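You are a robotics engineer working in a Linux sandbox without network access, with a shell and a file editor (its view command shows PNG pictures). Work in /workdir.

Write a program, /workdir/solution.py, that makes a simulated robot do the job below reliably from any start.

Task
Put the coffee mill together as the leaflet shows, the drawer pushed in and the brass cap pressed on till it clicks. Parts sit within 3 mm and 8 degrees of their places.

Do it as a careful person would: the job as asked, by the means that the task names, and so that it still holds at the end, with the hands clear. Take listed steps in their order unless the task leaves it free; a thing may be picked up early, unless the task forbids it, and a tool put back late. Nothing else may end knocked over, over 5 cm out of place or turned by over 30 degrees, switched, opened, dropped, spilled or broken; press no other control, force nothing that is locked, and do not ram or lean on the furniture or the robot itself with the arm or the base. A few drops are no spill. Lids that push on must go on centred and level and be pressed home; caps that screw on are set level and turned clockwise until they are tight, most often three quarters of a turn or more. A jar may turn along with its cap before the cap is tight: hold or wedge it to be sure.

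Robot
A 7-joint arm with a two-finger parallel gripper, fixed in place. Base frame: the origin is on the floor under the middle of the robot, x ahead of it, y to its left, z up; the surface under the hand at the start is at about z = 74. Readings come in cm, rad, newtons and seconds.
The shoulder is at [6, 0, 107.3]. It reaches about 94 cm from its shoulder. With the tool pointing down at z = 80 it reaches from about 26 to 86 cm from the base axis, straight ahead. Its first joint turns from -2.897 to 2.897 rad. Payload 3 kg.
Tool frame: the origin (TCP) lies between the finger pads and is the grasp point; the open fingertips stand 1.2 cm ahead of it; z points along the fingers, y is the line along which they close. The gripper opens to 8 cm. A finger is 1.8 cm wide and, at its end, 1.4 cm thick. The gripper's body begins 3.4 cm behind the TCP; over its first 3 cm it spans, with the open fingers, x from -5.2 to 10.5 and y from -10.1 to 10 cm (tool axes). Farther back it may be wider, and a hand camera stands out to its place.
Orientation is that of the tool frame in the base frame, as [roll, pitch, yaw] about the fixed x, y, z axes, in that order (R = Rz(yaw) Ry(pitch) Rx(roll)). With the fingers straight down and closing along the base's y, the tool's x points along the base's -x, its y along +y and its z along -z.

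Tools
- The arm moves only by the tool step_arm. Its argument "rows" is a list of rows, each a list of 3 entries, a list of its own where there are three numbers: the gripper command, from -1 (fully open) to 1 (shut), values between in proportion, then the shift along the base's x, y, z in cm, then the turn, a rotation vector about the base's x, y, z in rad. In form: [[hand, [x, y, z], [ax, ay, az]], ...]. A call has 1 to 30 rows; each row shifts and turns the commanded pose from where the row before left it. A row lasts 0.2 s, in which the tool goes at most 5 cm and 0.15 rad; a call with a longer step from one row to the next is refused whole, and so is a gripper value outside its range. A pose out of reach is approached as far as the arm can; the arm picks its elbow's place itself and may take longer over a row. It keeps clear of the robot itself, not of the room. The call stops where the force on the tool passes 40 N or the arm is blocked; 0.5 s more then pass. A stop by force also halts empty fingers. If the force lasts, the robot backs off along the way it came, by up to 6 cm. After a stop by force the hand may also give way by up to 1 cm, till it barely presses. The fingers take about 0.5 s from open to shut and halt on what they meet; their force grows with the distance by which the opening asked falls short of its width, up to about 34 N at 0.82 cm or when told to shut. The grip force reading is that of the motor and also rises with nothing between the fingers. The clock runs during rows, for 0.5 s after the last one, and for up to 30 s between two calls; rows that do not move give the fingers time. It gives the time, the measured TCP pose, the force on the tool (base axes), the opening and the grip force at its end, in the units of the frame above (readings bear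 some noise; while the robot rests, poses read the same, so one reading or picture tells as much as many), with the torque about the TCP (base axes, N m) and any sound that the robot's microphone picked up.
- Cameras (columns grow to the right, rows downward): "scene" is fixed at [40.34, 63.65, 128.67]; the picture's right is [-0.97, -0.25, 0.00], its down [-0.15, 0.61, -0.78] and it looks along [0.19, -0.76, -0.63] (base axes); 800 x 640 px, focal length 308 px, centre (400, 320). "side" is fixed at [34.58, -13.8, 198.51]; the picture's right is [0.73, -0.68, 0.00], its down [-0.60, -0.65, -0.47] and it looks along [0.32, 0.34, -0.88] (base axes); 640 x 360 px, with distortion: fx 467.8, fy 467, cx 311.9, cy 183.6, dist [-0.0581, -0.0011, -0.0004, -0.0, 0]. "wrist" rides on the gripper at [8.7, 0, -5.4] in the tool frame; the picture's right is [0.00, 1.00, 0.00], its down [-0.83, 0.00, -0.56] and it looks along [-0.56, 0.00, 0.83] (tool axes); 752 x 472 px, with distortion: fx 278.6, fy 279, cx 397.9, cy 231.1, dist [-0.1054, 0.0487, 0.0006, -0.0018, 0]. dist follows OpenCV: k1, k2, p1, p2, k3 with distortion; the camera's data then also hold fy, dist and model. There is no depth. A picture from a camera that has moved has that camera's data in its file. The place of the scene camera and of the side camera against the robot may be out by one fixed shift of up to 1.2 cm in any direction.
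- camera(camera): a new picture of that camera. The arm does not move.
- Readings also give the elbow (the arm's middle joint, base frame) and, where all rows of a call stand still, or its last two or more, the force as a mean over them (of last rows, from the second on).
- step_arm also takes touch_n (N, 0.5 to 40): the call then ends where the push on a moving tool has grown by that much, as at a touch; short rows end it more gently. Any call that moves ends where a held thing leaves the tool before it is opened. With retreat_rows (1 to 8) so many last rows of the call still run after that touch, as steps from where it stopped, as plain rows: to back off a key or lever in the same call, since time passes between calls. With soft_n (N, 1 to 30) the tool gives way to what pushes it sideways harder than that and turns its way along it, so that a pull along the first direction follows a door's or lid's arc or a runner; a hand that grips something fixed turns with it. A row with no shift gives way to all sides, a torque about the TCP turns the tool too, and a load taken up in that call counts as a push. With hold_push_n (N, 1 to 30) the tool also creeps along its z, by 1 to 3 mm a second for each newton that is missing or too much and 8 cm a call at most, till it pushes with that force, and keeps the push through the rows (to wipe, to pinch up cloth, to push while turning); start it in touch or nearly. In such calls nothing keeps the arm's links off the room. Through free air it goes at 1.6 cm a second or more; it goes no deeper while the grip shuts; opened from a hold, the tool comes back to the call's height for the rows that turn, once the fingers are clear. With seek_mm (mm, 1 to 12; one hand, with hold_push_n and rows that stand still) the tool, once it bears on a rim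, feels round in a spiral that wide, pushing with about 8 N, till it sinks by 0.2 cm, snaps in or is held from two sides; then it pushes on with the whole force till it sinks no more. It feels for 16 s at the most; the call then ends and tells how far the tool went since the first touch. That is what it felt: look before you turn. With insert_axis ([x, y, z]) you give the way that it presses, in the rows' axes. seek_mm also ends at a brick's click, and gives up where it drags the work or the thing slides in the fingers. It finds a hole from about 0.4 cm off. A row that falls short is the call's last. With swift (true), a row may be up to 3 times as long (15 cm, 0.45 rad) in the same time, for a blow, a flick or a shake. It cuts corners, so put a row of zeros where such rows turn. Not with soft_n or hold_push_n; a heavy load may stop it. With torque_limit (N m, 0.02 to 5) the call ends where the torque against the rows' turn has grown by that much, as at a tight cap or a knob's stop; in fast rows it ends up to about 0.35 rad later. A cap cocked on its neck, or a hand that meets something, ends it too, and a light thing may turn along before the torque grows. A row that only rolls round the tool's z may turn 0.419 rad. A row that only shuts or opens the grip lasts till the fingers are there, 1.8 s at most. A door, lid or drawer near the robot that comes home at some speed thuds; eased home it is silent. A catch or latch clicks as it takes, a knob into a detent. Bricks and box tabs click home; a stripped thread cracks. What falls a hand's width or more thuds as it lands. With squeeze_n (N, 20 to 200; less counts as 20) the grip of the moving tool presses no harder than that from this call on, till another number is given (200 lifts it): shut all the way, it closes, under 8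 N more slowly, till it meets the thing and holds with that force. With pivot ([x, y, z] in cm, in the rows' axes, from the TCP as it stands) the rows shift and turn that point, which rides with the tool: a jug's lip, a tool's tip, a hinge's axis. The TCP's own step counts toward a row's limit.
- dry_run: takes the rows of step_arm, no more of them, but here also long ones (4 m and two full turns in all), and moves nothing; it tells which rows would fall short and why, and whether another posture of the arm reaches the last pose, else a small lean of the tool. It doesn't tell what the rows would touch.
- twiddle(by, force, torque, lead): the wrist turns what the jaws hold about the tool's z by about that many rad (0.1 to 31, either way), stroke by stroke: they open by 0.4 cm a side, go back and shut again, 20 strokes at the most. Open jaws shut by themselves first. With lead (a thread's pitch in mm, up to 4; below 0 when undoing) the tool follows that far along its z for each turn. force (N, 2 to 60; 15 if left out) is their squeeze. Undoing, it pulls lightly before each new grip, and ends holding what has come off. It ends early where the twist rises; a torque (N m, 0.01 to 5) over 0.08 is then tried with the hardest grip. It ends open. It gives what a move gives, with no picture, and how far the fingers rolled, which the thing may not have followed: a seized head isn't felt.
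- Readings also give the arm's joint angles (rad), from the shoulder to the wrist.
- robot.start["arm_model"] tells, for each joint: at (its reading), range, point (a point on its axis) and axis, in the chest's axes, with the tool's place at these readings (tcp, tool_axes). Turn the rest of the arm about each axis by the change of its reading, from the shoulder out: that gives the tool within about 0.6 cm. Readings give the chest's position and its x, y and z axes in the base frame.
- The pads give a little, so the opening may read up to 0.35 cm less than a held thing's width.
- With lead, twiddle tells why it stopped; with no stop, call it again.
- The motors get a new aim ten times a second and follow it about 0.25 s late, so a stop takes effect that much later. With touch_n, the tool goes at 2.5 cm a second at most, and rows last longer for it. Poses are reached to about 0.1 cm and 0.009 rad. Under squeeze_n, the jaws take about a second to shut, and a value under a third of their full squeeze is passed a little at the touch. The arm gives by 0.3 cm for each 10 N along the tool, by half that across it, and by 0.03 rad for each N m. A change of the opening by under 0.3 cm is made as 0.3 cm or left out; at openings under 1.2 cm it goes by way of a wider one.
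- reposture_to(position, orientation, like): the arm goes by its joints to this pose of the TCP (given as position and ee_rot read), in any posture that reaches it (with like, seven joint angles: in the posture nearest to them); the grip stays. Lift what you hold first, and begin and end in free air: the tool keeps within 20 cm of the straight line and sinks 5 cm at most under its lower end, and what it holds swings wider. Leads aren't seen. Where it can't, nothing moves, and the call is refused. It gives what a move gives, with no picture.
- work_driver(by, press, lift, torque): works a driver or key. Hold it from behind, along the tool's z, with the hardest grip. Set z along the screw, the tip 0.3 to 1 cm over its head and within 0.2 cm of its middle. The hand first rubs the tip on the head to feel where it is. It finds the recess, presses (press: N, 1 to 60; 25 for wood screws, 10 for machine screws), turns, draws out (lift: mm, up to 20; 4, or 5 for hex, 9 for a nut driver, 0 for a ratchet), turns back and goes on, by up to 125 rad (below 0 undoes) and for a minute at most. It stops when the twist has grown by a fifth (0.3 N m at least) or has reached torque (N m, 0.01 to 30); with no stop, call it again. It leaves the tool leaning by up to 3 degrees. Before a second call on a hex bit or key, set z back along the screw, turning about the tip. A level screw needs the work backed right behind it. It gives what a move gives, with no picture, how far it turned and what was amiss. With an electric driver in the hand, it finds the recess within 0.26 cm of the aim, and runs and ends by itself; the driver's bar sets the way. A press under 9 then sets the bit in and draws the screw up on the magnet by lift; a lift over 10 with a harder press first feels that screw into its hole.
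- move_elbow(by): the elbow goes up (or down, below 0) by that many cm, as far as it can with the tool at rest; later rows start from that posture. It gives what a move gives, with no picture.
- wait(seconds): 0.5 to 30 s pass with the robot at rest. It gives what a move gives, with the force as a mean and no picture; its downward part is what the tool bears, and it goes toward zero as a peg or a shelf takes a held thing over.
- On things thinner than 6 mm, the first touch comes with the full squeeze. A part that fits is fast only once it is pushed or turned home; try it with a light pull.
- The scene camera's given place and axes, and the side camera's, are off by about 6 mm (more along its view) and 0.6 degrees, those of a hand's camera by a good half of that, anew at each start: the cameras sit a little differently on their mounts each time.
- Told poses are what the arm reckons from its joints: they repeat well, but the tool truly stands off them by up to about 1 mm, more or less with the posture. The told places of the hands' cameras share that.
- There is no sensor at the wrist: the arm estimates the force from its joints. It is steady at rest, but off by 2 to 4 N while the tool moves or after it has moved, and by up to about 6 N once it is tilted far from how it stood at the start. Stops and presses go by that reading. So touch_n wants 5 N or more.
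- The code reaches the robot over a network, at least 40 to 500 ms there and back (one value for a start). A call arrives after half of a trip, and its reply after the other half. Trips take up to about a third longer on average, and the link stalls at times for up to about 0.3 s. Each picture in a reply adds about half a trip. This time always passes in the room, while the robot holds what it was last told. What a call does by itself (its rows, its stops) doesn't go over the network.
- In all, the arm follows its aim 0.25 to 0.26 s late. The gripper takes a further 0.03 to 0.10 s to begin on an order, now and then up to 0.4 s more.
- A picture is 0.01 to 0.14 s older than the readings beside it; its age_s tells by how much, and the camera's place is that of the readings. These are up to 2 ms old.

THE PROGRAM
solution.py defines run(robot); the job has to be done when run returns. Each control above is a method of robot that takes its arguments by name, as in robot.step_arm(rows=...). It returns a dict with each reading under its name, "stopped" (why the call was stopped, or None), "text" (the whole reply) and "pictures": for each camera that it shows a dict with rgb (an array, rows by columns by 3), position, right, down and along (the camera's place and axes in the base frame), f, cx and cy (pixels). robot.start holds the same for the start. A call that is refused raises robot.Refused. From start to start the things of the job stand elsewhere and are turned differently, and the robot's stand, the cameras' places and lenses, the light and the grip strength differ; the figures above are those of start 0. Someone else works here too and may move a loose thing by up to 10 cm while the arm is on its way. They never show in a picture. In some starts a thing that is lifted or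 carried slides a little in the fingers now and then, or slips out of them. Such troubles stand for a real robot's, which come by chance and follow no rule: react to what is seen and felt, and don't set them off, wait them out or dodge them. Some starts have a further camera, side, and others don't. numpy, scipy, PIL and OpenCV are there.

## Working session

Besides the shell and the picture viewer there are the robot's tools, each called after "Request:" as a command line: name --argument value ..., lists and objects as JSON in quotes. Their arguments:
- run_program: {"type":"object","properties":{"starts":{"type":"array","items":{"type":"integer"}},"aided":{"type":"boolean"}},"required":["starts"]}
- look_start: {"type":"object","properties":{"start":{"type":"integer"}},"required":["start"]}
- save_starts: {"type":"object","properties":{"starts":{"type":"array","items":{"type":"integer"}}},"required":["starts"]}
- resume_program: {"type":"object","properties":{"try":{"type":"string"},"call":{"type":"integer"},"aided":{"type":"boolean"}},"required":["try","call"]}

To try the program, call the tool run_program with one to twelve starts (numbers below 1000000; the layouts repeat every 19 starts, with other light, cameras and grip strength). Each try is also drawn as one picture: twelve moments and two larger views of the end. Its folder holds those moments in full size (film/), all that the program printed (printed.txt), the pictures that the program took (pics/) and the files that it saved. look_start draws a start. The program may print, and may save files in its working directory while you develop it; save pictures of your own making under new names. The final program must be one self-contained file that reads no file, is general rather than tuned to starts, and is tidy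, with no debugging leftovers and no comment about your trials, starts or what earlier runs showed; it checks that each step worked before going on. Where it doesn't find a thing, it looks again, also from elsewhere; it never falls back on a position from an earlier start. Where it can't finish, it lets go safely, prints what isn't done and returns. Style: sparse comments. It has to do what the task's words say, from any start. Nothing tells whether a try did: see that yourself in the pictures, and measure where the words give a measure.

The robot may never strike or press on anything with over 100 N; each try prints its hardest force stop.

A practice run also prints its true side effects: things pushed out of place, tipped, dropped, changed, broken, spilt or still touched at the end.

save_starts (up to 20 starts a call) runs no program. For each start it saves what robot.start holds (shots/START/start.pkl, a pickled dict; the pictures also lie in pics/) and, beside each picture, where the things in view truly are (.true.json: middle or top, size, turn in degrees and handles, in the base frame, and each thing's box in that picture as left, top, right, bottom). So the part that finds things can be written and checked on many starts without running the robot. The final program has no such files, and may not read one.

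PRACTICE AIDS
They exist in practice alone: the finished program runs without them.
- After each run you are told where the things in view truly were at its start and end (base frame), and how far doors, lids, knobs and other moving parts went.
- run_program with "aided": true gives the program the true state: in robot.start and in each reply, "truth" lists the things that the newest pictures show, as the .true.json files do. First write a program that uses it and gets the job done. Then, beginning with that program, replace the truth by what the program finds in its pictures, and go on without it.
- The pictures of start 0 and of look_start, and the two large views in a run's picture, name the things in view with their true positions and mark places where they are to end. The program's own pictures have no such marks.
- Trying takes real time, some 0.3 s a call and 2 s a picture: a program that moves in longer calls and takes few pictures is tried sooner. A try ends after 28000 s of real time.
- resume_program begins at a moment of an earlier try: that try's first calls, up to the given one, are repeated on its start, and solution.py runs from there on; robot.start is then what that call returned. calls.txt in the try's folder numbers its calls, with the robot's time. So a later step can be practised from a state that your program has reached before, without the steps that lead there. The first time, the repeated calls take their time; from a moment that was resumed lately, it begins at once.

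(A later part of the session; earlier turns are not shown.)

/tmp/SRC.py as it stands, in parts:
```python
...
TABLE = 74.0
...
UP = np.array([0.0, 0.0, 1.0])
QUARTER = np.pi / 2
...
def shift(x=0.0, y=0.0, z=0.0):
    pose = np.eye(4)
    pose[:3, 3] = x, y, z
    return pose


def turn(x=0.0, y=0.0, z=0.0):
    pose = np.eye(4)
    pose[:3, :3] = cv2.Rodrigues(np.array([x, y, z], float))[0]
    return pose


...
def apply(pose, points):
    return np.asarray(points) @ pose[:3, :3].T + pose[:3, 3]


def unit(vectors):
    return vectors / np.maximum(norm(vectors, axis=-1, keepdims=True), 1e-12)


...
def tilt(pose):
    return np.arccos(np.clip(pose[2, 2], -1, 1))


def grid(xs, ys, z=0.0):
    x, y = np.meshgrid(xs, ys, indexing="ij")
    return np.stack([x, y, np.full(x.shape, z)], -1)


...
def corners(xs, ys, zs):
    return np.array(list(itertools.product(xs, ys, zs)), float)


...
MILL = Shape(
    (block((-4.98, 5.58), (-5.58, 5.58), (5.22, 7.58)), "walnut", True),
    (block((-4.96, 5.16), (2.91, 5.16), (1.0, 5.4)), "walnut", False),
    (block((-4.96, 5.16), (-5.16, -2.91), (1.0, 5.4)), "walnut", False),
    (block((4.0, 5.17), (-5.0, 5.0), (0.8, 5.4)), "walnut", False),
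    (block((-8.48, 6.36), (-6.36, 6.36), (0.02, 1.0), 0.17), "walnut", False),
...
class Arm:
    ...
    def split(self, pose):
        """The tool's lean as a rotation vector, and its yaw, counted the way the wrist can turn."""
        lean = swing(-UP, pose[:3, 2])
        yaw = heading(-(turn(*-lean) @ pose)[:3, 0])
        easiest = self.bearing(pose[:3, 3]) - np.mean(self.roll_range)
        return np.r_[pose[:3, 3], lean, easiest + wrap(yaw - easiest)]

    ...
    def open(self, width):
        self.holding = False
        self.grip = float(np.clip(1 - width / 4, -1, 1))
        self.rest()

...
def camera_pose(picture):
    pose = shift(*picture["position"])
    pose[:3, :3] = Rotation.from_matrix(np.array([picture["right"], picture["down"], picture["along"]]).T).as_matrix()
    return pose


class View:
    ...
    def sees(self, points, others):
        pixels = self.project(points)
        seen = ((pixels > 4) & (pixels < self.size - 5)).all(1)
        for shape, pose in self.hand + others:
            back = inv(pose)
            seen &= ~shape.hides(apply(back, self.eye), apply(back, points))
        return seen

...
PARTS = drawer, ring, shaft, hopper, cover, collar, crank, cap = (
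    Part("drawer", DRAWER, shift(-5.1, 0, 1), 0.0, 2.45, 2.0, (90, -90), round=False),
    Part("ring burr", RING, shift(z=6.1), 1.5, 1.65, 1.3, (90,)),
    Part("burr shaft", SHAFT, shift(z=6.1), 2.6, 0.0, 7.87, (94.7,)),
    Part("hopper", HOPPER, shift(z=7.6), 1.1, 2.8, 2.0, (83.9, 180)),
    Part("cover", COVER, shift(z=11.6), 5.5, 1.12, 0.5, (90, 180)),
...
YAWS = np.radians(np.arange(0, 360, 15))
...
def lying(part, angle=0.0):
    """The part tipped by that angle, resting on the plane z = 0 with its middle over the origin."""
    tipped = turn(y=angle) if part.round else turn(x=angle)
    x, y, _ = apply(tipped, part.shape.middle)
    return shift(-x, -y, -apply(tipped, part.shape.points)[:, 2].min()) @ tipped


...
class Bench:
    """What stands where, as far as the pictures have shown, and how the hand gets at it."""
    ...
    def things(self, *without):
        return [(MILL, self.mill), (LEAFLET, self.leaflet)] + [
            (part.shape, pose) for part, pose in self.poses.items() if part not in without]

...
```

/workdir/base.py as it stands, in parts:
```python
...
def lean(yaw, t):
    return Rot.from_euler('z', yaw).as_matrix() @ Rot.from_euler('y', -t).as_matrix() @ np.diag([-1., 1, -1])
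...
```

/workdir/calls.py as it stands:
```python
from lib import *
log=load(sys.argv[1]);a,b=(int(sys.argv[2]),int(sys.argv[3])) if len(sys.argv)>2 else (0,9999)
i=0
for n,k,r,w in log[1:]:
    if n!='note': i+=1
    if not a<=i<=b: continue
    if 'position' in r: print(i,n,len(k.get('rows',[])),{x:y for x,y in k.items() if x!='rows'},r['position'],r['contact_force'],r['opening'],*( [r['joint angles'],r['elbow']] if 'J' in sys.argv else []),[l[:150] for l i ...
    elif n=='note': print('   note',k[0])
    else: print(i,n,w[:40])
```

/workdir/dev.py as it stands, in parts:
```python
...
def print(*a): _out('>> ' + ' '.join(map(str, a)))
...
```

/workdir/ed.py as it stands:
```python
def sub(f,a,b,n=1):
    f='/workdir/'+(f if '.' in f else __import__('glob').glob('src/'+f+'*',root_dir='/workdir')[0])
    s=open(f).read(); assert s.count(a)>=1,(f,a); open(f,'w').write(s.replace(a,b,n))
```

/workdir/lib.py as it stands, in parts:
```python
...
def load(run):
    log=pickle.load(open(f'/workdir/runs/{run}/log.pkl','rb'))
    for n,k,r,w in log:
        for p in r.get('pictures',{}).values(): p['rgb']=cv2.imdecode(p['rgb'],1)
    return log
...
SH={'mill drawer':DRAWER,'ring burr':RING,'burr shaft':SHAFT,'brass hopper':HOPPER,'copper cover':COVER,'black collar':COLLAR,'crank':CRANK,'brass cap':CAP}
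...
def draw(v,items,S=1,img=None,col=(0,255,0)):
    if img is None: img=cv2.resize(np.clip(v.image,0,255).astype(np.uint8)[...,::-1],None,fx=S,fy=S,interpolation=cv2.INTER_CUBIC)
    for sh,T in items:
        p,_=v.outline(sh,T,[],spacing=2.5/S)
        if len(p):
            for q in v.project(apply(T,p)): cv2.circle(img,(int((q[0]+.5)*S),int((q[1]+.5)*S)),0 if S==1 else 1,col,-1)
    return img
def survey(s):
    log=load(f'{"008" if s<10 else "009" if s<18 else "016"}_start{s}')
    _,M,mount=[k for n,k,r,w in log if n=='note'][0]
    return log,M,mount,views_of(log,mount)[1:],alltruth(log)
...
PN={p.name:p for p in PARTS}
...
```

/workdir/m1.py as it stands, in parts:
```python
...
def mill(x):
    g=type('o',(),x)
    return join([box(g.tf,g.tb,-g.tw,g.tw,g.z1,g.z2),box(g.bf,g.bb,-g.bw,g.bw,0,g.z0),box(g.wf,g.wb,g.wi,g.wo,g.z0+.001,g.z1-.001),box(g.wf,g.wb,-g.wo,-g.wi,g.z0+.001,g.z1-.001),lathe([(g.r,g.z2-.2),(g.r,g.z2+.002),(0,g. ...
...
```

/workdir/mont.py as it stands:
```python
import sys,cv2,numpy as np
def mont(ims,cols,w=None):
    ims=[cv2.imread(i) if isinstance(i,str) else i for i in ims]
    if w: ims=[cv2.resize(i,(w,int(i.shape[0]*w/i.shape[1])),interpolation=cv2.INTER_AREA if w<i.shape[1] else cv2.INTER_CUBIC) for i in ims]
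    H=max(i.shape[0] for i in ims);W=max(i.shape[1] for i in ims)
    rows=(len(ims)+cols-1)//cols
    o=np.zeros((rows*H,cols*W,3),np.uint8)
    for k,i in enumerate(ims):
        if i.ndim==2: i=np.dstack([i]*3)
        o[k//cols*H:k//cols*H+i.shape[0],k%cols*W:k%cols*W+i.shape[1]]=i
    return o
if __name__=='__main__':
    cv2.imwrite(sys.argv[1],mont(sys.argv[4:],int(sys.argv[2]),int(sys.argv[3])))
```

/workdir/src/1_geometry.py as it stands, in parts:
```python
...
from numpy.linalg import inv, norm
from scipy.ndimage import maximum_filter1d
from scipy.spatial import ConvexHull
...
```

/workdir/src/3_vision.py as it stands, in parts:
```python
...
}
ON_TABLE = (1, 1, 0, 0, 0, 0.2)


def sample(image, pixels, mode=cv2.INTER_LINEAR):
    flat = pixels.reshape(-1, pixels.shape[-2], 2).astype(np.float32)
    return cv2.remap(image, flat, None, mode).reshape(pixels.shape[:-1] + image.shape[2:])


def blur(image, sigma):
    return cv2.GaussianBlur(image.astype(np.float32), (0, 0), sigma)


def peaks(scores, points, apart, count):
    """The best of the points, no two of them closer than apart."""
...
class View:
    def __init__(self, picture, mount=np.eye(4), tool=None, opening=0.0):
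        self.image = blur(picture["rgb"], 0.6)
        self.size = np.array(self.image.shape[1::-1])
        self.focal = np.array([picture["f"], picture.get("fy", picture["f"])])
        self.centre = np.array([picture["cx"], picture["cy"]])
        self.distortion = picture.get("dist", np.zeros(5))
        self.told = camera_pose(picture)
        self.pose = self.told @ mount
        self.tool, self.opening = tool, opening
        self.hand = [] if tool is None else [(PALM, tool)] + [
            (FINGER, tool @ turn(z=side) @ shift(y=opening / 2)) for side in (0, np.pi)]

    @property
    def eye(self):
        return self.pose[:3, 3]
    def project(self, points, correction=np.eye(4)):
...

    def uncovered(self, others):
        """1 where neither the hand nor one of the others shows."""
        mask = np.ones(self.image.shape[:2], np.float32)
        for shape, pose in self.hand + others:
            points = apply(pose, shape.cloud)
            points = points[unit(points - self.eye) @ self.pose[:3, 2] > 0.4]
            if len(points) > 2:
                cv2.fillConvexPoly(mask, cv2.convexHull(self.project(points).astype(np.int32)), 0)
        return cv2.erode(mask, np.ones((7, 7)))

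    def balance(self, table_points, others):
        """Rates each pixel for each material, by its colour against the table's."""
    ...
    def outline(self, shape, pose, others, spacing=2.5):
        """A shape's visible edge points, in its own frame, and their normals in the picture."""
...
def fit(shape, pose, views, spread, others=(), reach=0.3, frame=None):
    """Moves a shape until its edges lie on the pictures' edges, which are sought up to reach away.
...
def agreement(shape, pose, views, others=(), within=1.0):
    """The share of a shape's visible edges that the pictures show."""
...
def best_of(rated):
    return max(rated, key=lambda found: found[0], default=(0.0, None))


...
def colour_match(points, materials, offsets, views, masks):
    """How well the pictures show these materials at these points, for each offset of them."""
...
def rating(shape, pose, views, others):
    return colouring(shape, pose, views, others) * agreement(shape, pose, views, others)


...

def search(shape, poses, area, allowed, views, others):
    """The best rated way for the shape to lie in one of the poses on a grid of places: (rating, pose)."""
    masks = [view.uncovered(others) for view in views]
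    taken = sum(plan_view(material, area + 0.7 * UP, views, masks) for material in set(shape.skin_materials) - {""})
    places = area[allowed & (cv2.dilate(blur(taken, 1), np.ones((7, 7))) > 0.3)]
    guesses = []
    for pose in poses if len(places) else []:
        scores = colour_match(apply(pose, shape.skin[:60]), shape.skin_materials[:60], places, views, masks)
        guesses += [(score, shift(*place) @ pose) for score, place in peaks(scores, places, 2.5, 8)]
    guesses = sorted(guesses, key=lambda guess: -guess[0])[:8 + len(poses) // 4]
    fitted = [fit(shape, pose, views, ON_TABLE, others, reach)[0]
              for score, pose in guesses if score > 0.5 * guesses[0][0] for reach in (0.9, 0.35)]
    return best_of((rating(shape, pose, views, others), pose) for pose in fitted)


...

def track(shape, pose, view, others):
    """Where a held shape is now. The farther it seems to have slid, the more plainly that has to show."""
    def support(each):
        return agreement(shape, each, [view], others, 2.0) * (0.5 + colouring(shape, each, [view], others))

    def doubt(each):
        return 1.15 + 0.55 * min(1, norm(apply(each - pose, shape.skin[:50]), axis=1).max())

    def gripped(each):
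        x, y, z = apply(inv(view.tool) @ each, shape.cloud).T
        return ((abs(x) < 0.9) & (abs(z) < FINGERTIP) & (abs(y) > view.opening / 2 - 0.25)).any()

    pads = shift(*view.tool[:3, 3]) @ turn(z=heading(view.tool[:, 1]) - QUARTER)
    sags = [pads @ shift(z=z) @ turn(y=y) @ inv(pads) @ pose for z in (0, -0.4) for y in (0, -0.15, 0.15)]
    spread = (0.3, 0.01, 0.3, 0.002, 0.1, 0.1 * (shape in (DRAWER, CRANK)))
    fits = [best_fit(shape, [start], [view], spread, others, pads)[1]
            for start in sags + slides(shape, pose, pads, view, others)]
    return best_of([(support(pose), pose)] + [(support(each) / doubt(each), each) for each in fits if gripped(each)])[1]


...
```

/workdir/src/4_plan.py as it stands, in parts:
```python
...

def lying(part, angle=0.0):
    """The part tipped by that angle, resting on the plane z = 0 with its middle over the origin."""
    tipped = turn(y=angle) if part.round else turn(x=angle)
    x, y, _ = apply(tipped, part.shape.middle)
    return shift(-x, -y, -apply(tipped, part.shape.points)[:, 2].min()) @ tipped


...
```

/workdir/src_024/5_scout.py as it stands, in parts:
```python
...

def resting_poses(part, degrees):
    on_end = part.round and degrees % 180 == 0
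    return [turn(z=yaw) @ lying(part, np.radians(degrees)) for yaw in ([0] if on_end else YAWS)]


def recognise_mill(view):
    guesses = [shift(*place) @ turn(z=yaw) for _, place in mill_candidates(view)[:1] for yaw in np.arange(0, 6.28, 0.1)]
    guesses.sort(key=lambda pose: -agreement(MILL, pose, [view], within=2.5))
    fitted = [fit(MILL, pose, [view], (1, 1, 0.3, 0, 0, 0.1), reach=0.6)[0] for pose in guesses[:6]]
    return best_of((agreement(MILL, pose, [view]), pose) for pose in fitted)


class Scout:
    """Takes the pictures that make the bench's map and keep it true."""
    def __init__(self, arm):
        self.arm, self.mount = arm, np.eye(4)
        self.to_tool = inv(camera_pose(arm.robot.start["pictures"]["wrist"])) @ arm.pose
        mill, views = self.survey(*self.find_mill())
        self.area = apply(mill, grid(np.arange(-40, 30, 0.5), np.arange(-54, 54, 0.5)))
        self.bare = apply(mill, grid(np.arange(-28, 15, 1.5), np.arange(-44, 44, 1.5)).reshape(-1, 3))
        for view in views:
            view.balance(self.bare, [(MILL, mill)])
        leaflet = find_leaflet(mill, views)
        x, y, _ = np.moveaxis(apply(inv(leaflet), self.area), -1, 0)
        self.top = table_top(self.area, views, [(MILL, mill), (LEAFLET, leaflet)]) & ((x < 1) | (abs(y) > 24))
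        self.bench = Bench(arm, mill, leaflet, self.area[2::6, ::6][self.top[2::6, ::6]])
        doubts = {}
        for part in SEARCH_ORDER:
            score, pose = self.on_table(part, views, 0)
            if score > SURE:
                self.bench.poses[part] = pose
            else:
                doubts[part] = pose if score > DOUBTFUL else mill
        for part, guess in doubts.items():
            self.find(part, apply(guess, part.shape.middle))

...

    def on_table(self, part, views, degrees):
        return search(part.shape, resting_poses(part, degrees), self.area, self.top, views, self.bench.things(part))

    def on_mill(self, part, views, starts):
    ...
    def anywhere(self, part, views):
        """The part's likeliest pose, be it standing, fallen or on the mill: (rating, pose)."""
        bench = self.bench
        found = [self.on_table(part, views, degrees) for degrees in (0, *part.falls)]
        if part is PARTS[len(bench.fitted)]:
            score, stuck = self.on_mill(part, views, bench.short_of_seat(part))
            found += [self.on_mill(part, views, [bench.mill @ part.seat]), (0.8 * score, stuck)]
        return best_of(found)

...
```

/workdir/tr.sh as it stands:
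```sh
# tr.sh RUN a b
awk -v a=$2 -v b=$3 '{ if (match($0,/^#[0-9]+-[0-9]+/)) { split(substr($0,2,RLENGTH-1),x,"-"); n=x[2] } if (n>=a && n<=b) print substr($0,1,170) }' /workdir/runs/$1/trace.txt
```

```bash
cd /workdir && cat > mkfind.py <<'EOF'
"""collect the view sets of every find into v/finds/"""
from lib import *
os.makedirs('v/finds',exist_ok=True)
TN={next(p.name for p in PARTS if p.shape is s):n for n,s in SH.items()}
for pat in sys.argv[1:]:
  for d in sorted(glob.glob(f'runs/{pat}*')):
    run=d[5:];log=pickle.load(open(d+'/log.pkl','rb'));i=-1;pics=[];last=None;sets=[];survey=[];tt=None
    for n,k,r,w in log:
        if n=='note':
            if k[0] in('on_table','on_mill','anywhere','search') and pics: sets.append((i,k[1],k[2],pics));pics=[]
            continue
        i+=1
        if 'position' in r: last=r
        if 'wrist' in r.get('pictures',{}):
            p=r['pictures']['wrist'];T=shift(*last['position']);T[:3,:3]=Rotation.from_euler('xyz',last['ee_rot']).as_matrix()
            if tt is None: tt=inv(camera_pose(p))@T
            e=(p,camera_pose(p)@tt,last['opening'],r.get('truth'))
            if 'look_from<find' in w: pics.append(e)
            elif 'survey' in w: survey.append(e)
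    for j,(i,part,st,pics) in enumerate(sets):
        tr=[t for e in pics for t in e[3] or [] if t['name']==TN[part]]
        pickle.dump((part,st,[e[:3] for e in pics],tr),open(f'v/finds/{run}_{i:04d}.pkl','wb'))
    print(run,len(sets))
EOF
python mkfind.py 023 024 025 026 | tr '\n' ' '; python - <<'EOF'
import pickle,glob
print(pickle.load(open(sorted(glob.glob('/workdir/v/finds/026_start11*'))[-1],'rb'))[3][:2])
EOF
sh tr.sh 026_start11 324 381 | grep -v on_mill; sh tr.sh 026_start7 177 199;  python calls.py 026_start9 385 392 | cut -c1-200; sh tr.sh 026_start9 372 391
```

```text
023_start0 4 023_start17 14 023_start4 10 023_start8 8 024_start0 6 024_start10 0 024_start17 8 024_start2 2 024_start4 4 024_start8 0 025_start0 0 025_start10 8 025_start12 6 025_start13 2 025_start16 2 025_start4 10 025_start5 0 025_start6 0 026_start1 14 026_start11 18 026_start14 16 026_start15 42 026_start18 8 026_start3 38 026_start7 8 026_start9 44 [{'name': 'brass hopper', 'centre': [49.3, 6.4, 76.9], 'size': [6.0, 6.0, 4.6], 'yaw': -130.0, 'tilt': 80, 'foot_top_z': [72.5, 81.2]}, {'name': 'brass hopper', 'centre': [49.3, 6.4, 76.9], 'size': [6.0, 6.0, 4.6], 'yaw': -130.0, 'tilt': 80, 'foot_top_z': [72.5, 81.2]}]
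#333-333 on_table(hopper (V V V) 0) -> (0.23 [49.44 6.51 74.00|0.0 0.0 -0.2])
#333-333 on_table(hopper (V V V) 83.90) -> (0.35 [47.67 8.15 76.48|-0.0 83.9 -45.6])
#333-333 on_table(hopper (V V V) 180) -> (0.21 [49.57 6.03 78.62|-180.0 0.0 168.2])
#344-344 on_table(hopper (V V V) 0) -> (0.17 [49.45 6.43 74.00|0.0 0.0 1.1])
#344-344 on_table(hopper (V V V) 83.90) -> (0.27 [47.62 8.13 76.48|0.0 83.9 -45.3])
#344-344 on_table(hopper (V V V) 180) -> (0.18 [49.42 6.56 78.62|180.0 0.0 162.9])
#369-369 on_table(hopper .. 0) -> (0.26 [49.35 6.48 74.00|0.0 0.0 3.7])
#369-369 on_table(hopper .. 83.90) -> (0.38 [47.71 8.09 76.48|-0.0 83.9 -44.6])
#369-369 on_table(hopper .. 180) -> (0.23 [49.52 6.10 78.62|-180.0 0.0 -176.1])
#381-381 on_table(hopper (V V V) 0) -> (0.14 [49.39 6.25 74.00|0.0 0.0 6.0])
#381-381 on_table(hopper (V V V) 83.90) -> (0.27 [47.66 8.08 76.48|0.0 83.9 -45.6])
#381-381 on_table(hopper (V V V) 180) -> (0.20 [49.44 6.65 78.62|180.0 0.0 179.7])
#324-381 find(hopper (47.60 13.18 83.28)) -> False
#187-187 on_table(ring burr (V V V) 0) -> (0.15 [66.29 -8.86 74.00|0.0 0.0 0.0])
#187-187 on_table(ring burr (V V V) 90) -> (0.18 [58.08 -37.16 75.99|-119.6 90.0 0.0])
#187-187 on_mill(ring burr (V V V) ..) -> (0.23 [61.55 -13.85 80.03|0.0 0.0 -0.0]) rel [0.06 0.15 -0.07|0.0 0.0 0.0] agr 0.38 col 0.26
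#187-187 on_mill(ring burr (V V V) ..) -> (0.23 [61.55 -13.85 80.03|0.0 0.0 -0.0]) rel [0.06 0.15 -0.07|0.0 0.0 0.0] agr 0.38 col 0.26
#199-199 on_table(ring burr (V V V) 0) -> (0.26 [67.57 -14.87 74.00|0.0 0.0 1.7])
#199-199 on_table(ring burr (V V V) 90) -> (0.32 [66.36 -15.70 75.99|-15.0 90.0 0.0])
#199-199 on_mill(ring burr (V V V) ..) -> (0.18 [61.45 -13.80 80.56|0.0 0.0 -0.0]) rel [-0.04 0.20 0.46|0.0 0.0 0.0] agr 0.29 col 0.26
#199-199 on_mill(ring burr (V V V) ..) -> (0.15 [61.46 -14.04 80.03|0.0 0.0 -0.0]) rel [-0.04 -0.03 -0.08|0.0 0.0 0.0] agr 0.26 col 0.24
#177-199 find(ring burr (61.52 -13.98 86.72)) -> True at 6.1,-1.4,2.0/90
#199-199 next_move(ring burr) RAISED Failed('the hand cannot get at the ring burr')
#43-199 assemble() RAISED Failed('the hand cannot get at the ring burr')
>> Stopped, because the hand cannot get at the ring burr. Not fitted: ring burr, burr shaft, hopper, cover, collar, crank, cap.
>> cpu 88
385 move_elbow 0 {'by': 20} [46.7, 23.32, 80.92] [1.2, -0.7, 0.1] 5.85 ['out of reach, approached as far as the arm can: row 1'] raise_elbow<travel<go<carry<_carry<put_d
386 step_arm 3 {'touch_n': 10} [46.64, 23.29, 79.92] [1.6, 0.4, -0.2] 5.85 [] move<go<carry<_carry<put_down<g<handle<i
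387 camera picture<look<follow<g<put_down<g<handle<
   note follow
388 step_arm 2 {} [46.67, 23.32, 78.95] [1.1, 1.5, -0.2] 5.85 [] move<put_down<g<handle<install<assemble<
389 step_arm 8 {'touch_n': 6.0} [46.68, 23.38, 78.47] [0.6, 0.9, 1.4] 5.85 ["stopped in row 7: the force on the tool changed by as much as was asked; the commanded pose now lies on the row's line, as 
390 step_arm 2 {} [46.68, 23.39, 78.45] [2.0, 1.5, 0.9] 7.25 ['mean force: [-0.05, -0.13, 6.56]', 'stopped in row 1: the force on the tool passed its limit at 40 N (the readings are from after the sto
391 step_arm 4 {} [46.63, 23.4, 82.47] [1.7, 1.6, 1.3] 7.25 [] move<release<put_down<g<handle<install<a
392 step_arm 10 {} [46.51, 22.78, 89.0] [1.8, 2.2, 1.7] 7.25 [] move<travel<go<look_from<find<g<put_down
#373-373 on_table(hopper (V V V) 0) -> (0.13 [71.86 40.50 74.00|0.0 0.0 -3.0])
#373-373 on_table(hopper (V V V) 83.90) -> (0.32 [70.69 38.24 76.48|0.0 83.9 60.5])
#373-373 on_table(hopper (V V V) 180) -> (0.17 [71.60 39.84 78.62|-180.0 0.0 -143.4])
#373-373 on_mill(hopper (V V V) ..) -> (0.02 [56.79 37.25 81.98|0.0 0.0 45.1]) rel [-0.02 0.21 0.42|0.0 0.0 -0.0] agr 0.19 col 0.02
#373-373 on_mill(hopper (V V V) ..) -> (0.01 [56.75 37.09 81.75|0.0 0.0 45.1]) rel [-0.16 0.13 0.18|0.0 0.0 -0.0] agr 0.09 col 0.02
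#352-373 find(hopper (71.85 40.25 76.73)) -> True at 12.7,-8.3,2.8/84
#378-378 locate(hopper (V V) 0.10) -> (0.38 [70.68 38.22 76.63|0.0 83.9 61.1])
#348-382 pick(hopper [-0.00 -0.00 3.83|-180.0 83.9 -180.0] w5.92 a0.0 r0.0) -> True held [3.77 -0.00 0.43|179.2 -83.8 -179.2]
#386-387 follow(hopper) -> V held [3.79 0.01 0.52|179.1 -81.4 -179.2] moved 0.18
```

```bash
cd /workdir && cp -r src src_026 && cat tdet.py; cat t6.py | head -20; cat > /tmp/e2.py <<'EOF'
from ed import sub
s=open('src/3_vision.py').read()
a=s.index('def search(');b=s.index('def track(')
s=s[:a]+'''def leading(rated, count):
    return [pose for _, pose in sorted(rated, key=lambda each: -each[0])[:count]]


def by_colour(shape, poses, area, headroom, views, others):
    """Guesses (score, pose) at where the shape lies in one of the poses, on the area or up to headroom above it."""
    steps = np.array([area[1, 0] - area[0, 0], area[0, 1] - area[0, 0], CELL * UP])
    cells = [((apply(pose, shape.skin[:80]) @ inv(steps)) + [0.5, 0.5, 1e-6]) // 1 for pose in poses]
    heights = CELL * np.arange(headroom.max() / CELL + np.max(cells, (0, 1))[2] + 2)
    materials = shape.skin_materials[:80]
    seen = np.full(area.shape[:2] + heights.shape, 0.15 * len(views)**0.5, np.float32)
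    votes = {material: np.zeros_like(seen) for material in set(materials) - {""}}
    for (level, height), view in itertools.product(enumerate(heights), views):
        pixels = view.project(area + (height + CELL / 2) * UP)
        weight = sample(view.uncovered(others, TABLE + height + CELL / 2), pixels)
        seen[..., level] += weight
        for material in votes:
            votes[material][..., level] += weight * sample(view.likeness[material], pixels)
    coloured = maximum_filter(uniform_filter(sum(votes.values()) / seen, 3), (7, 7, 5)) > 0.25
    places = np.argwhere(coloured & (heights <= headroom[..., None]))
    strides = np.array(seen.strides) // seen.itemsize
    for pose, offsets in zip(poses, cells) if len(places) else []:
        scores = 1.0
        for material in votes:
            index = (places @ strides)[:, None] + (offsets[materials == material] @ strides).astype(int)
            share = votes[material].take(index, mode="clip").sum(1) / seen.take(index, mode="clip").sum(1)
            scores *= share**(index.shape[1] / (materials != "").sum())
        yield from ((score, shift(*place) @ pose) for score, place in peaks(scores, area[0, 0] + places @ steps, 2.5, 8))


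def by_edges(shape, guess, offsets, views, others):
    """Shifts a guess by the offset that suits the pictures' edges and colours best: (score, pose)."""
    contrast = [np.zeros((len(offsets), 3))]
    for view in views:
        points, normals = view.outline(shape, guess, others, spacing=6)
        if len(points):
            pixels = view.project(offsets[:, None] + apply(guess, points))
            contrast.append(norm(sample(view.soft, pixels + 2 * normals) - sample(view.soft, pixels - 2 * normals), axis=2))
    colour = colour_match(apply(guess, shape.skin[:50]), shape.skin_materials[:50], offsets, views, [view.free for view in views])
    scores = np.minimum(np.hstack(contrast), 25).mean(1) * (0.5 + colour)
    return scores.max(), shift(*offsets[scores.argmax()]) @ guess


def best_rated(shape, guesses, views, spread, others):
    fitted = [fit(shape, guess, views, spread, others, reach)[0] for guess in guesses for reach in (0.9, 0.35)]
    return best_of((rating(shape, pose, views, others), pose) for pose in fitted)


'''+s[b:]
open('src/3_vision.py','w').write(s)
sub('3','''    sags = [pads @ shift(z=z) @ turn(y=y) @ inv(pads) @ pose for z in (0, -0.4) for y in (0, -0.15, 0.15)]
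''','''    sags = [pads @ shift(z=z) @ turn(y=y) @ inv(pads) @ pose for z in (0, -0.4) for y in (0, -0.15, 0.15)]
    offsets = corners(np.arange(-2.6, 2.7, 0.2), [0], np.arange(-1.6, 1.7, 0.2)) @ pads[:3, :3].T
    slides = [by_edges(shape, pads @ turn(y=y) @ inv(pads) @ pose, offsets, [view], others) for y in np.arange(-0.48, 0.5, 0.06)]
''')
sub('3','''[1]
            for start in sags + slides(shape, pose, pads, view, others)]''','''[1] for start in sags + leading(slides, 6)]''')
sub('3','''    def uncovered(self, others):
        """1 where neither the hand nor one of the others shows."""''','''    def uncovered(self, others, above=0.0):
        """1 where neither the hand shows nor, above that height, one of the others."""''')
sub('3','''points[unit(points - self.eye) @ self.pose[:3, 2] > 0.4]''','''points[(unit(points - self.eye) @ self.pose[:3, 2] > 0.4) & (points[:, 2] > above)]''')
sub('3','''for side in (0, np.pi)]

    @property''','''for side in (0, np.pi)]
        self.soft, self.free = blur(self.image, 1.5), self.uncovered([])

    @property''')
sub('3','''ON_TABLE = (1, 1, 0, 0, 0, 0.2)
''','''ON_TABLE = (1, 1, 0, 0, 0, 0.2)
ANYHOW = (1, 1, 1, 0.3, 0.3, 0.3)
CELL = 0.5
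''')
sub('1','import maximum_filter1d','import maximum_filter, uniform_filter')
sub('4','maximum_filter1d','maximum_filter')
s=open('src/5_scout.py').read()
a=s.index('def resting_poses(');b=s.index('def recognise_mill(')
s=s[:a]+'''def attitudes(part):
    """Ways in which a part may stand, lie or lean."""
    if part.round:
        return [turn(z=yaw) @ lying(part, angle) for angle in np.linspace(0, np.pi, 13)
                for yaw in np.linspace(0, 2 * np.pi, int(1 + 24 * np.sin(angle)), endpoint=False)]
    tips = [(roll, 0) for roll in YAWS[::2]] + [(roll, pitch) for roll in (0, QUARTER, -QUARTER) for pitch in (-0.8, -0.4, 0.4, 0.8)]
    return [turn(z=yaw) @ lying(part, *tip) for tip in tips for yaw in YAWS]


'''+s[b:]
open('src/5_scout.py','w').write(s)
sub('4','''def lying(part, angle=0.0):''','''def lying(part, angle=0.0, pitch=0.0):''')
sub('4','''else turn(x=angle)''','''else turn(y=pitch) @ turn(x=angle)''')
sub('5','''    def on_table(self, part, views, degrees):
        return search(part.shape, resting_poses(part, degrees), self.area, self.top, views, self.bench.things(part))
''','''    def on_table(self, part, views):
        """The likeliest pose of a part that stands on the table: (rating, pose)."""
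        others = self.bench.things(part)
        poses = [turn(z=yaw) @ lying(part) for yaw in ([0] if part.round else YAWS)]
        guesses = by_colour(part.shape, poses, self.area, np.where(self.top, 0, -1), views, others)
        return best_rated(part.shape, leading(guesses, 8 + len(poses) // 4), views, ON_TABLE, others)

    def fallen(self, part, views):
        """The likeliest pose of a part that has landed anyhow, on the table or on the mill: (rating, pose)."""
        others = self.bench.things(part)
        headroom = np.where(norm(self.area - self.bench.mill[:3, 3], axis=2) < 9, 14, np.where(self.top, 0, -1))
        offsets = corners(*[np.arange(-0.5, 0.6, 0.25)] * 2, (-0.5, -0.25, 0, 0.3))
        guesses = leading(by_colour(part.shape, attitudes(part), self.area, headroom, views, others), 250)
        guesses = leading((by_edges(part.shape, guess, offsets, views, others) for guess in guesses), 16)
        return best_rated(part.shape, guesses, views, ANYHOW, others)
''')
sub('5','self.on_table(part, views, 0)','self.on_table(part, views)')
sub('5','''        found = [self.on_table(part, views, degrees) for degrees in (0, *part.falls)]
''','''        score, pose = self.fallen(part, views)
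        found = [self.on_table(part, views), (0.85 * score, pose)]
''')
sub('3','''def leading(rated, count):
    return [pose for _, pose in sorted(rated, key=lambda each: -each[0])[:count]]''','''def leading(rated, count):
    rated = sorted(rated, key=lambda each: -each[0])
    return [pose for score, pose in rated[:count] if score > 0.5 * rated[0][0]]''')
EOF
python -c "exec(open('/tmp/e2.py').read())"
cat > tfind.py <<'EOF'
from lib import *
import time
def case(f):
    part,st,pics,tr=pickle.load(open(f,'rb'));M=st['mill']
    sc=Scout.__new__(Scout);sc.area=apply(M,grid(np.arange(-40,30,.5),np.arange(-54,54,.5)));sc.bare=apply(M,grid(np.arange(-28,15,1.5),np.arange(-44,44,1.5)).reshape(-1,3))
    x,y,_=np.moveaxis(apply(inv(st['leaflet']),sc.area),-1,0);sc.top=((x<1)|(abs(y)>24))&(apply(inv(M),sc.area)[...,0]>-26)
    b=sc.bench=Bench(None,M,st['leaflet'],sc.area[2::6,::6][sc.top[2::6,::6]]);b.poses={PN[k]:T for k,T in st['poses'].items()};b.fitted=[PN[k] for k in st['fitted']]
    V=[]
    for p,tool,op in pics:
        v=View(dict(p,rgb=cv2.imdecode(p['rgb'],1)),st['mount'],tool,op);v.balance(sc.bare,b.things());V.append(v)
    return sc,PN[part],V,tr
def err(part,T,tr):
    if T is None: return '-'
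    if not tr: return '?/%3d'%np.degrees(tilt(T))
    return '%4.1f/%3d'%(norm(apply(T,part.shape.middle)-tr[-1]['centre']),np.degrees(tilt(T)))
if __name__=='__main__':
  for pat in sys.argv[1:]:
    for f in sorted(glob.glob(f'v/finds/{pat}*')):
        sc,part,V,tr=case(f);t=time.time();a,A=sc.on_table(part,V);t1=time.time();b,B=sc.fallen(part,V);o=sc.bench.things(part)
        print(f[8:-4],part.name[:6],len(V),len(tr),'true z%.1f t%s'%(tr[-1]['centre'][2]-74,tr[-1].get('tilt',0)) if tr else '','| stand %.2f'%a,err(part,A,tr),'| fallen %.2f'%b,err(part,B,tr),'agr %.2f'%(agreement(part.shape,B,V,o) if B is not None else 0),'%.0f+%.0fs'%(t1-t,time.time()-t1),flush=True)
EOF
ls v/finds | wc -l; ls v/finds | grep -E "025_start4|025_start12|026_start(1|7|11|14|15|18)_" | sed 's/.pkl//' | tr '\n' ' '
```

```text
from lib import *
import time
res={}
for s in map(int,sys.argv[1:]):
    t0=time.time()
    log,M,mount,V,tr=survey(s)
    area=apply(M,grid(np.arange(-40,30,.5),np.arange(-54,54,.5)))
    others=[(MILL,M)]
    for v in V: v.balance(area[36:-30:3,20:-20:3].reshape(-1,3),others)
    L=find_leaflet(M,V)
    print(s,'leaflet',round(agreement(LEAFLET,L,V,others),2),(inv(M)@L)[:2,3].round(1),round(np.degrees(heading((inv(M)@L)[:,0])),1),end=' ')
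    others.append((LEAFLET,L));top=table_top(area,V,others);print(np.flatnonzero(top.any(1))[0]/2-40,end=' ')
    for name in ('copper cover','mill drawer','brass hopper','ring burr','crank','black collar','brass cap','burr shaft'):
        sh=SH[name]
        poses=[turn(z=a)@shift(*-sh.middle*[1,1,0]) for a in (np.arange(24)*np.pi/12 if name in('crank','mill drawer') else [0])]
        r,T=search(sh,poses,area,top,V,others)
        e=inv(truepose(tr[name]))@T if name in tr and T is not None else np.eye(4)*np.nan
        bad=not norm(e[:2,3])<.4
        print(name.split()[-1][:4],round(r,2),f'BAD{e[:2,3].round(1)}' if bad else '',end='')
        if T is not None: others.append((sh,T))
    print(round(time.time()-t0,1),flush=True)
    pickle.dump((M,L,{n:truepose(t) for n,t in tr.items()}),open(f'v/lay{s}.pkl','wb'))
from lib import *
class R: pass
def bench_of(run,k=-1):
    log=load(run);r=R();r.start=log[0][2];arm=Arm(r)
    st=[k for n,k,r,w in log if n=='note'][k][2]
    b=Bench(arm,st['mill'],st['leaflet'],apply(st['mill'],grid(np.arange(-39,30,3.),np.arange(-54,54,3.)).reshape(-1,3)));b.poses={PN[k]:T for k,T in st['poses'].items()};b.fitted=[PN[k] for k in st['fitted']]
    return b
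if __name__=='__main__':
    b=bench_of('019_start0');print(inv(b.mill)@b.leaflet)
    for p in b.poses: print(p,(inv(b.mill)@b.poses[p])[:3,3],b.can_take(p,b.cloud(p)),min(b.cost(t,jaw_opening(p),b.cloud(p)) for t in list(grasps(p,b.poses[p],True))[::1]) if p in(ring,shaft) else '')
    print(b.blockers(ring),len(b.free_spots(shaft,b.poses[shaft])),b.plan(shaft,b.free_spots(shaft,b.poses[shaft]),True))
    c=b.cloud(ring,shaft)
    for t in grasps(ring,b.poses[ring],True):
        bx=hand_boxes(jaw_opening(ring));r=b.room(t,bx,c[c[:,2]>lowest(t,bx)])
        if r>0: print(np.degrees([heading(-t[:,0]),lean_of(t)]).round(),round(r,2),b.arm.strain(t),b.cost(t,5.6,c))
272
025_start12_0062 025_start12_0073 025_start12_0130 025_start12_0141 025_start12_0190 025_start12_0201 025_start4_0032 025_start4_0043 025_start4_0195 025_start4_0206 025_start4_0231 025_start4_0242 025_start4_0251 025_start4_0262 025_start4_0287 025_start4_0298 026_start11_0064 026_start11_0075 026_start11_0098 026_start11_0109 026_start11_0162 026_start11_0173 026_start11_0194 026_start11_0205 026_start11_0281 026_start11_0292 026_start11_0333 026_start11_0344 026_start11_0369 026_start11_0381 026_start11_0392 026_start11_0404 026_start11_0430 026_start11_0442 026_start14_0078 026_start14_0089 026_start14_0109 026_start14_0120 026_start14_0173 026_start14_0184 026_start14_0201 026_start14_0212 026_start14_0235 026_start14_0246 026_start14_0273 026_start14_0284 026_start14_0293 026_start14_0304 026_start14_0330 026_start14_0341 026_start15_0063 026_start15_0074 026_start15_0097 026_start15_0108 026_start15_0182 026_start15_0193 026_start15_0215 026_start15_0226 026_start15_0303 026_start15_0314 026_start15_0330 026_start15_0341 026_start15_0369 026_start15_0380 026_start15_0401 026_start15_0412 026_start15_0424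 026_start15_0435 026_start15_0500 026_start15_0511 026_start15_0532 026_start15_0544 026_start15_0595 026_start15_0606 026_start15_0625 026_start15_0636 026_start15_0686 026_start15_0697 026_start15_0711 026_start15_0722 026_start15_0748 026_start15_0760 026_start15_0769 026_start15_0780 026_start15_0794 026_start15_0805 026_start15_0831 026_start15_0843 026_start15_0852 026_start15_0863 026_start15_0889 026_start15_0901 026_start18_0086 026_start18_0097 026_start18_0123 026_start18_0134 026_start18_0143 026_start18_0154 026_start18_0180 026_start18_0191 026_start1_0060 026_start1_0071 026_start1_0091 026_start1_0102 026_start1_0174 026_start1_0185 026_start1_0207 026_start1_0218 026_start1_0244 026_start1_0256 026_start1_0265 026_start1_0276 026_start1_0302 026_start1_0313 026_start7_0032 026_start7_0043 026_start7_0084 026_start7_0095 026_start7_0119 026_start7_0130 026_start7_0187 026_start7_0199 
```

```bash
cd /workdir && export OMP_NUM_THREADS=1 OPENBLAS_NUM_THREADS=1; echo "025_start12_0190 025_start12_0201 025_start4_0195 025_start4_0206 025_start4_0231 026_start11_0333 026_start11_0344 026_start14_0235 026_start14_0246 026_start15_0686" > v/h1; echo "026_start15_0711 026_start15_0722 026_start18_0086 026_start18_0097 026_start1_0207 026_start1_0218 026_start7_0187 026_start7_0199 026_start3_044 026_start9_018" > v/h2; (python tfind.py $(cat v/h1) > v/o1 2>&1 &  python tfind.py $(cat v/h2) > v/o2 2>&1; wait); cat v/o1 v/o2
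```

```text
025_start12_0190 burr s 3 3 true z0.8 t95 | stand 0.19 31.5/  0 | fallen 0.44 21.0/ 56 agr 0.66 1+5s
025_start12_0201 burr s 3 3 true z0.8 t95 | stand 0.21  5.7/  0 | fallen 0.45  0.7/ 92 agr 0.67 1+5s
025_start4_0195 burr s 3 3 true z2.8 t72 | stand 0.19  7.6/  0 | fallen 0.58 32.0/ 54 agr 0.81 1+6s
025_start4_0206 burr s 3 3 true z2.8 t72 | stand 0.17 13.5/  0 | fallen 0.48 35.8/ 74 agr 0.76 1+5s
025_start4_0231 burr s 7 7 true z2.8 t72 | stand 0.17  4.3/  0 | fallen 0.49  0.2/ 72 agr 0.76 2+10s
026_start11_0333 hopper 3 3 true z2.9 t80 | stand 0.23  0.6/  0 | fallen 0.48  0.1/ 80 agr 0.84 1+5s
026_start11_0344 hopper 3 3 true z2.9 t80 | stand 0.15  0.6/  0 | fallen 0.41  0.0/ 80 agr 0.71 1+6s
026_start14_0235 ring b 3 3 true z8.2 t28 | stand 0.10 16.3/  0 | fallen 0.21 11.6/ 28 agr 0.41 1+6s
026_start14_0246 ring b 3 3 true z8.2 t28 | stand 0.13 22.0/  0 | fallen 0.51 25.6/145 agr 0.85 1+5s
026_start15_0686 crank 3 3 true z1.2 t76 | stand 0.26  0.9/  0 | fallen 0.44  0.1/ 76 agr 0.73 1+8s
026_start15_0711 crank 3 3 true z1.2 t76 | stand 0.26  0.6/  0 | fallen 0.54  0.1/ 76 agr 0.83 1+10s
026_start15_0722 crank 3 3 true z1.2 t76 | stand 0.17  0.5/  0 | fallen 0.37  0.2/ 79 agr 0.65 1+9s
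026_start18_0086 drawer 3 3 true z9.6 t0 | stand 0.17  9.2/  0 | fallen 0.72  0.1/  0 agr 0.93 2+17s
026_start18_0097 drawer 3 3 true z9.6 t0 | stand 0.19 12.6/  0 | fallen 0.56  0.1/  0 agr 0.88 2+19s
026_start1_0207 ring b 3 3 true z8.9 t180 | stand 0.17 15.3/  0 | fallen 0.26 10.2/140 agr 0.54 1+5s
026_start1_0218 ring b 3 3 true z8.9 t180 | stand 0.18 22.5/  0 | fallen 0.32  5.8/155 agr 0.63 1+5s
026_start7_0187 ring b 3 3 true z8.5 t53 | stand 0.14 24.0/  0 | fallen 0.20 11.7/137 agr 0.38 1+5s
026_start7_0199 ring b 3 3 true z8.5 t53 | stand 0.23  9.4/  0 | fallen 0.37 25.8/140 agr 0.60 1+5s
026_start3_0445 cover 3 0  | stand 0.24 ?/  0 | fallen 0.42 ?/175 agr 0.69 1+5s
026_start9_0183 ring b 3 3 true z2.0 t90 | stand 0.23  0.7/  0 | fallen 0.62  0.1/ 90 agr 0.89 1+4s
```

```bash
cd /workdir && cat > vfind.py <<'EOF'
from tfind import *
rows=[]
for f in sys.argv[1:]:
    sc,part,V,tr=case(glob.glob(f'v/finds/{f}*')[0]);b,B=sc.fallen(part,V)
    ims=[draw(v,[(part.shape,B)],col=(0,0,255)) for v in V[:3]]
    for im,v in zip(ims,V):
        if tr: cv2.circle(im,tuple(v.project(np.array([tr[-1]['centre']]))[0].astype(int).tolist()),3,(0,255,0),-1)
    rows.append(cv2.resize(np.hstack(ims),None,fx=.7,fy=.7,interpolation=cv2.INTER_AREA))
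cv2.imwrite('v/a.png',np.vstack(rows))
EOF
python vfind.py 025_start4_0195 026_start14_0246 026_start7_0199
```

```text
(no output)
```

View /workdir/v/a.png

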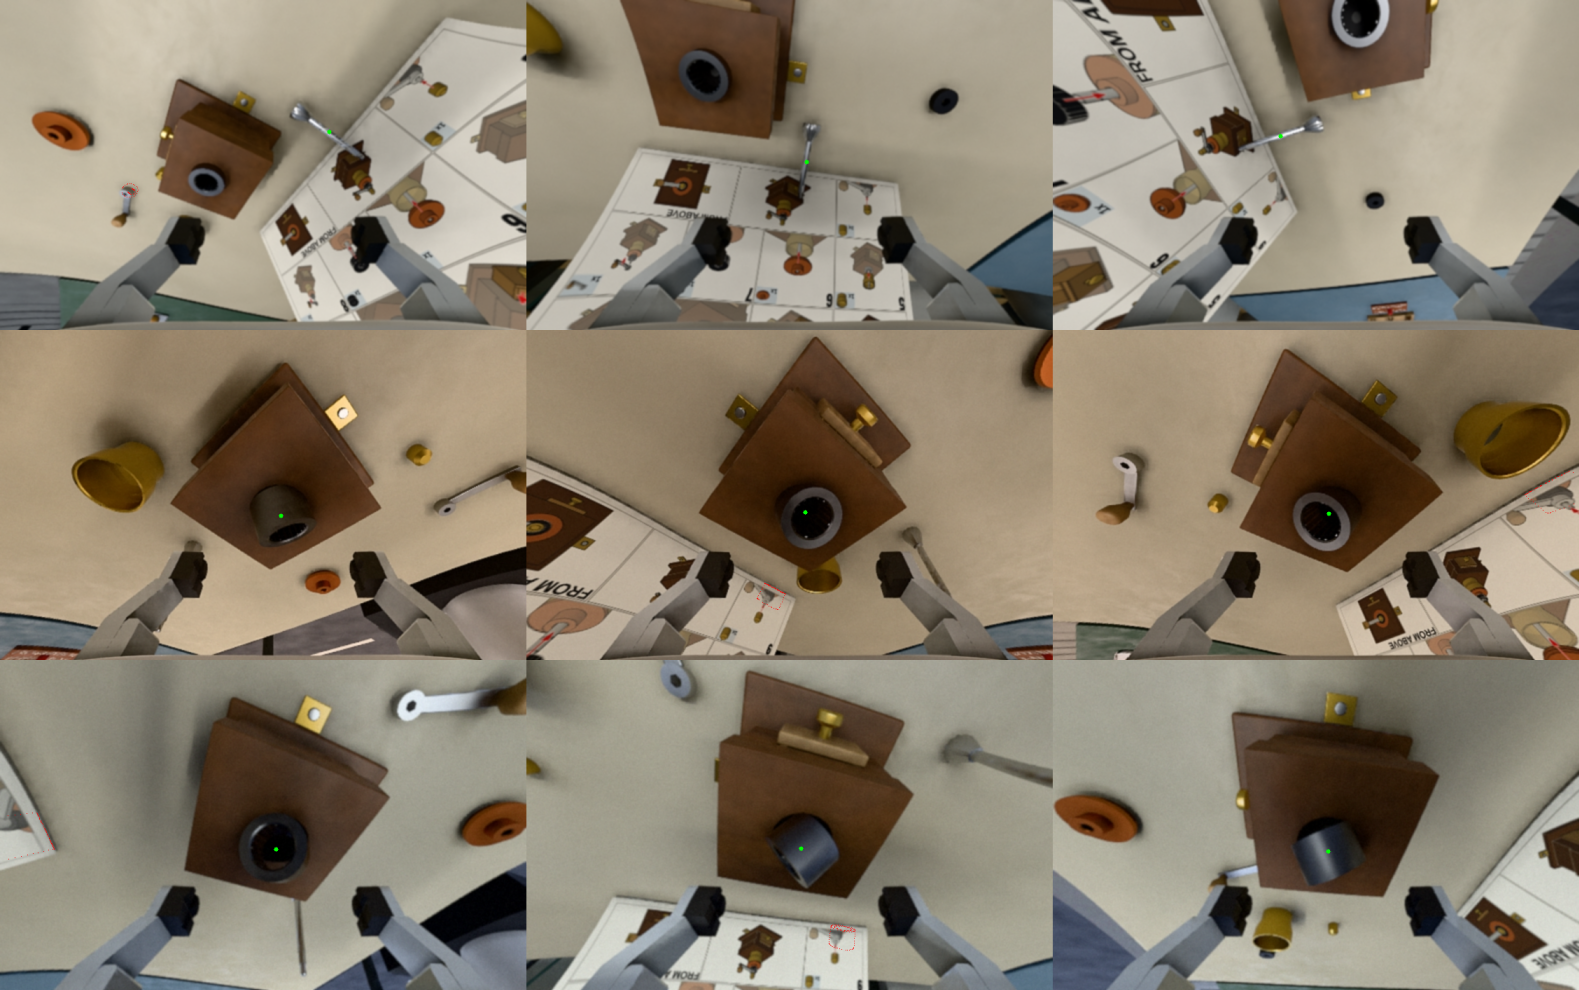

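```bash
cd /workdir && cat > /tmp/t.py <<'EOF'
from tfind import *
import random
random.seed(1)
fs=sorted(glob.glob('v/finds/*'));runs={}
for f in fs: runs.setdefault(f.split('_')[1],f)
for f in runs.values():
    sc,part,V,tr=case(f);b=sc.bench;C=[];Tt=[]
    for v in V:
        red, green, blue = np.moveaxis(np.log(v.image + 8), -1, 0);colour = np.dstack([green, red - green, green - blue])
        px=v.project(sc.bare);bare=sample(v.uncovered(b.things()),px)>.99;colour-=np.median(sample(colour,px)[bare],0)
        P=apply(b.mill,(MILL.skin+.05*MILL.skin_normals)[MILL.skin_materials=='walnut'][::3]);P=P[v.sees(P,b.things())]
        if len(P): C.append(sample(colour,v.project(P)))
    if C: print(f[8:-4],np.percentile(np.vstack(C),[8,50,90],axis=0).T.round(2).tolist())
EOF
python -c "exec(open('/tmp/t.py').read())"
```

```text
023_start0_0158 [[-1.24, -0.93, -0.7], [0.11, 0.28, 0.36], [0.11, 0.31, 0.58]]
023_start17_0045 [[-2.22, -1.22, -0.89], [0.15, 0.4, 0.51], [0.11, 0.53, 0.92]]
023_start4_0032 [[-1.86, -1.31, -0.97], [0.17, 0.4, 0.45], [0.13, 0.62, 0.91]]
023_start8_0070 [[-1.84, -1.06, -0.82], [0.19, 0.35, 0.43], [0.29, 0.61, 1.0]]
024_start2_0044 [[-1.84, -1.12, -0.9], [0.16, 0.38, 0.43], [0.22, 0.71, 1.04]]
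025_start10_0098 [[-1.66, -0.89, -0.68], [0.17, 0.28, 0.42], [0.1, 0.23, 0.78]]
025_start12_0062 [[-1.75, -1.01, -0.65], [0.16, 0.3, 0.42], [0.13, 0.35, 0.99]]
025_start13_0043 [[-1.99, -1.12, -0.85], [0.22, 0.39, 0.48], [0.22, 0.6, 0.95]]
025_start16_0044 [[-2.08, -1.22, -0.87], [0.15, 0.37, 0.45], [0.18, 0.57, 0.9]]
026_start11_0064 [[-1.62, -1.12, -0.91], [0.17, 0.38, 0.44], [0.17, 0.51, 0.87]]
026_start14_0078 [[-1.59, -1.15, -0.9], [0.18, 0.39, 0.44], [0.22, 0.69, 0.97]]
026_start15_0063 [[-2.07, -1.14, -0.8], [0.11, 0.36, 0.47], [0.07, 0.4, 0.93]]
026_start18_0086 [[-1.62, -1.18, -0.77], [0.16, 0.32, 0.41], [0.14, 0.65, 1.05]]
026_start1_0060 [[-2.01, -1.15, -0.83], [0.19, 0.34, 0.47], [0.09, 0.35, 0.9]]
026_start3_0061 [[-1.84, -1.06, -0.86], [0.18, 0.35, 0.41], [0.24, 0.63, 0.95]]
026_start7_0032 [[-1.86, -1.44, -0.74], [0.17, 0.4, 0.5], [0.11, 0.56, 0.95]]
026_start9_0032 [[-1.76, -0.97, -0.66], [0.1, 0.28, 0.41], [0.11, 0.34, 0.98]]
```

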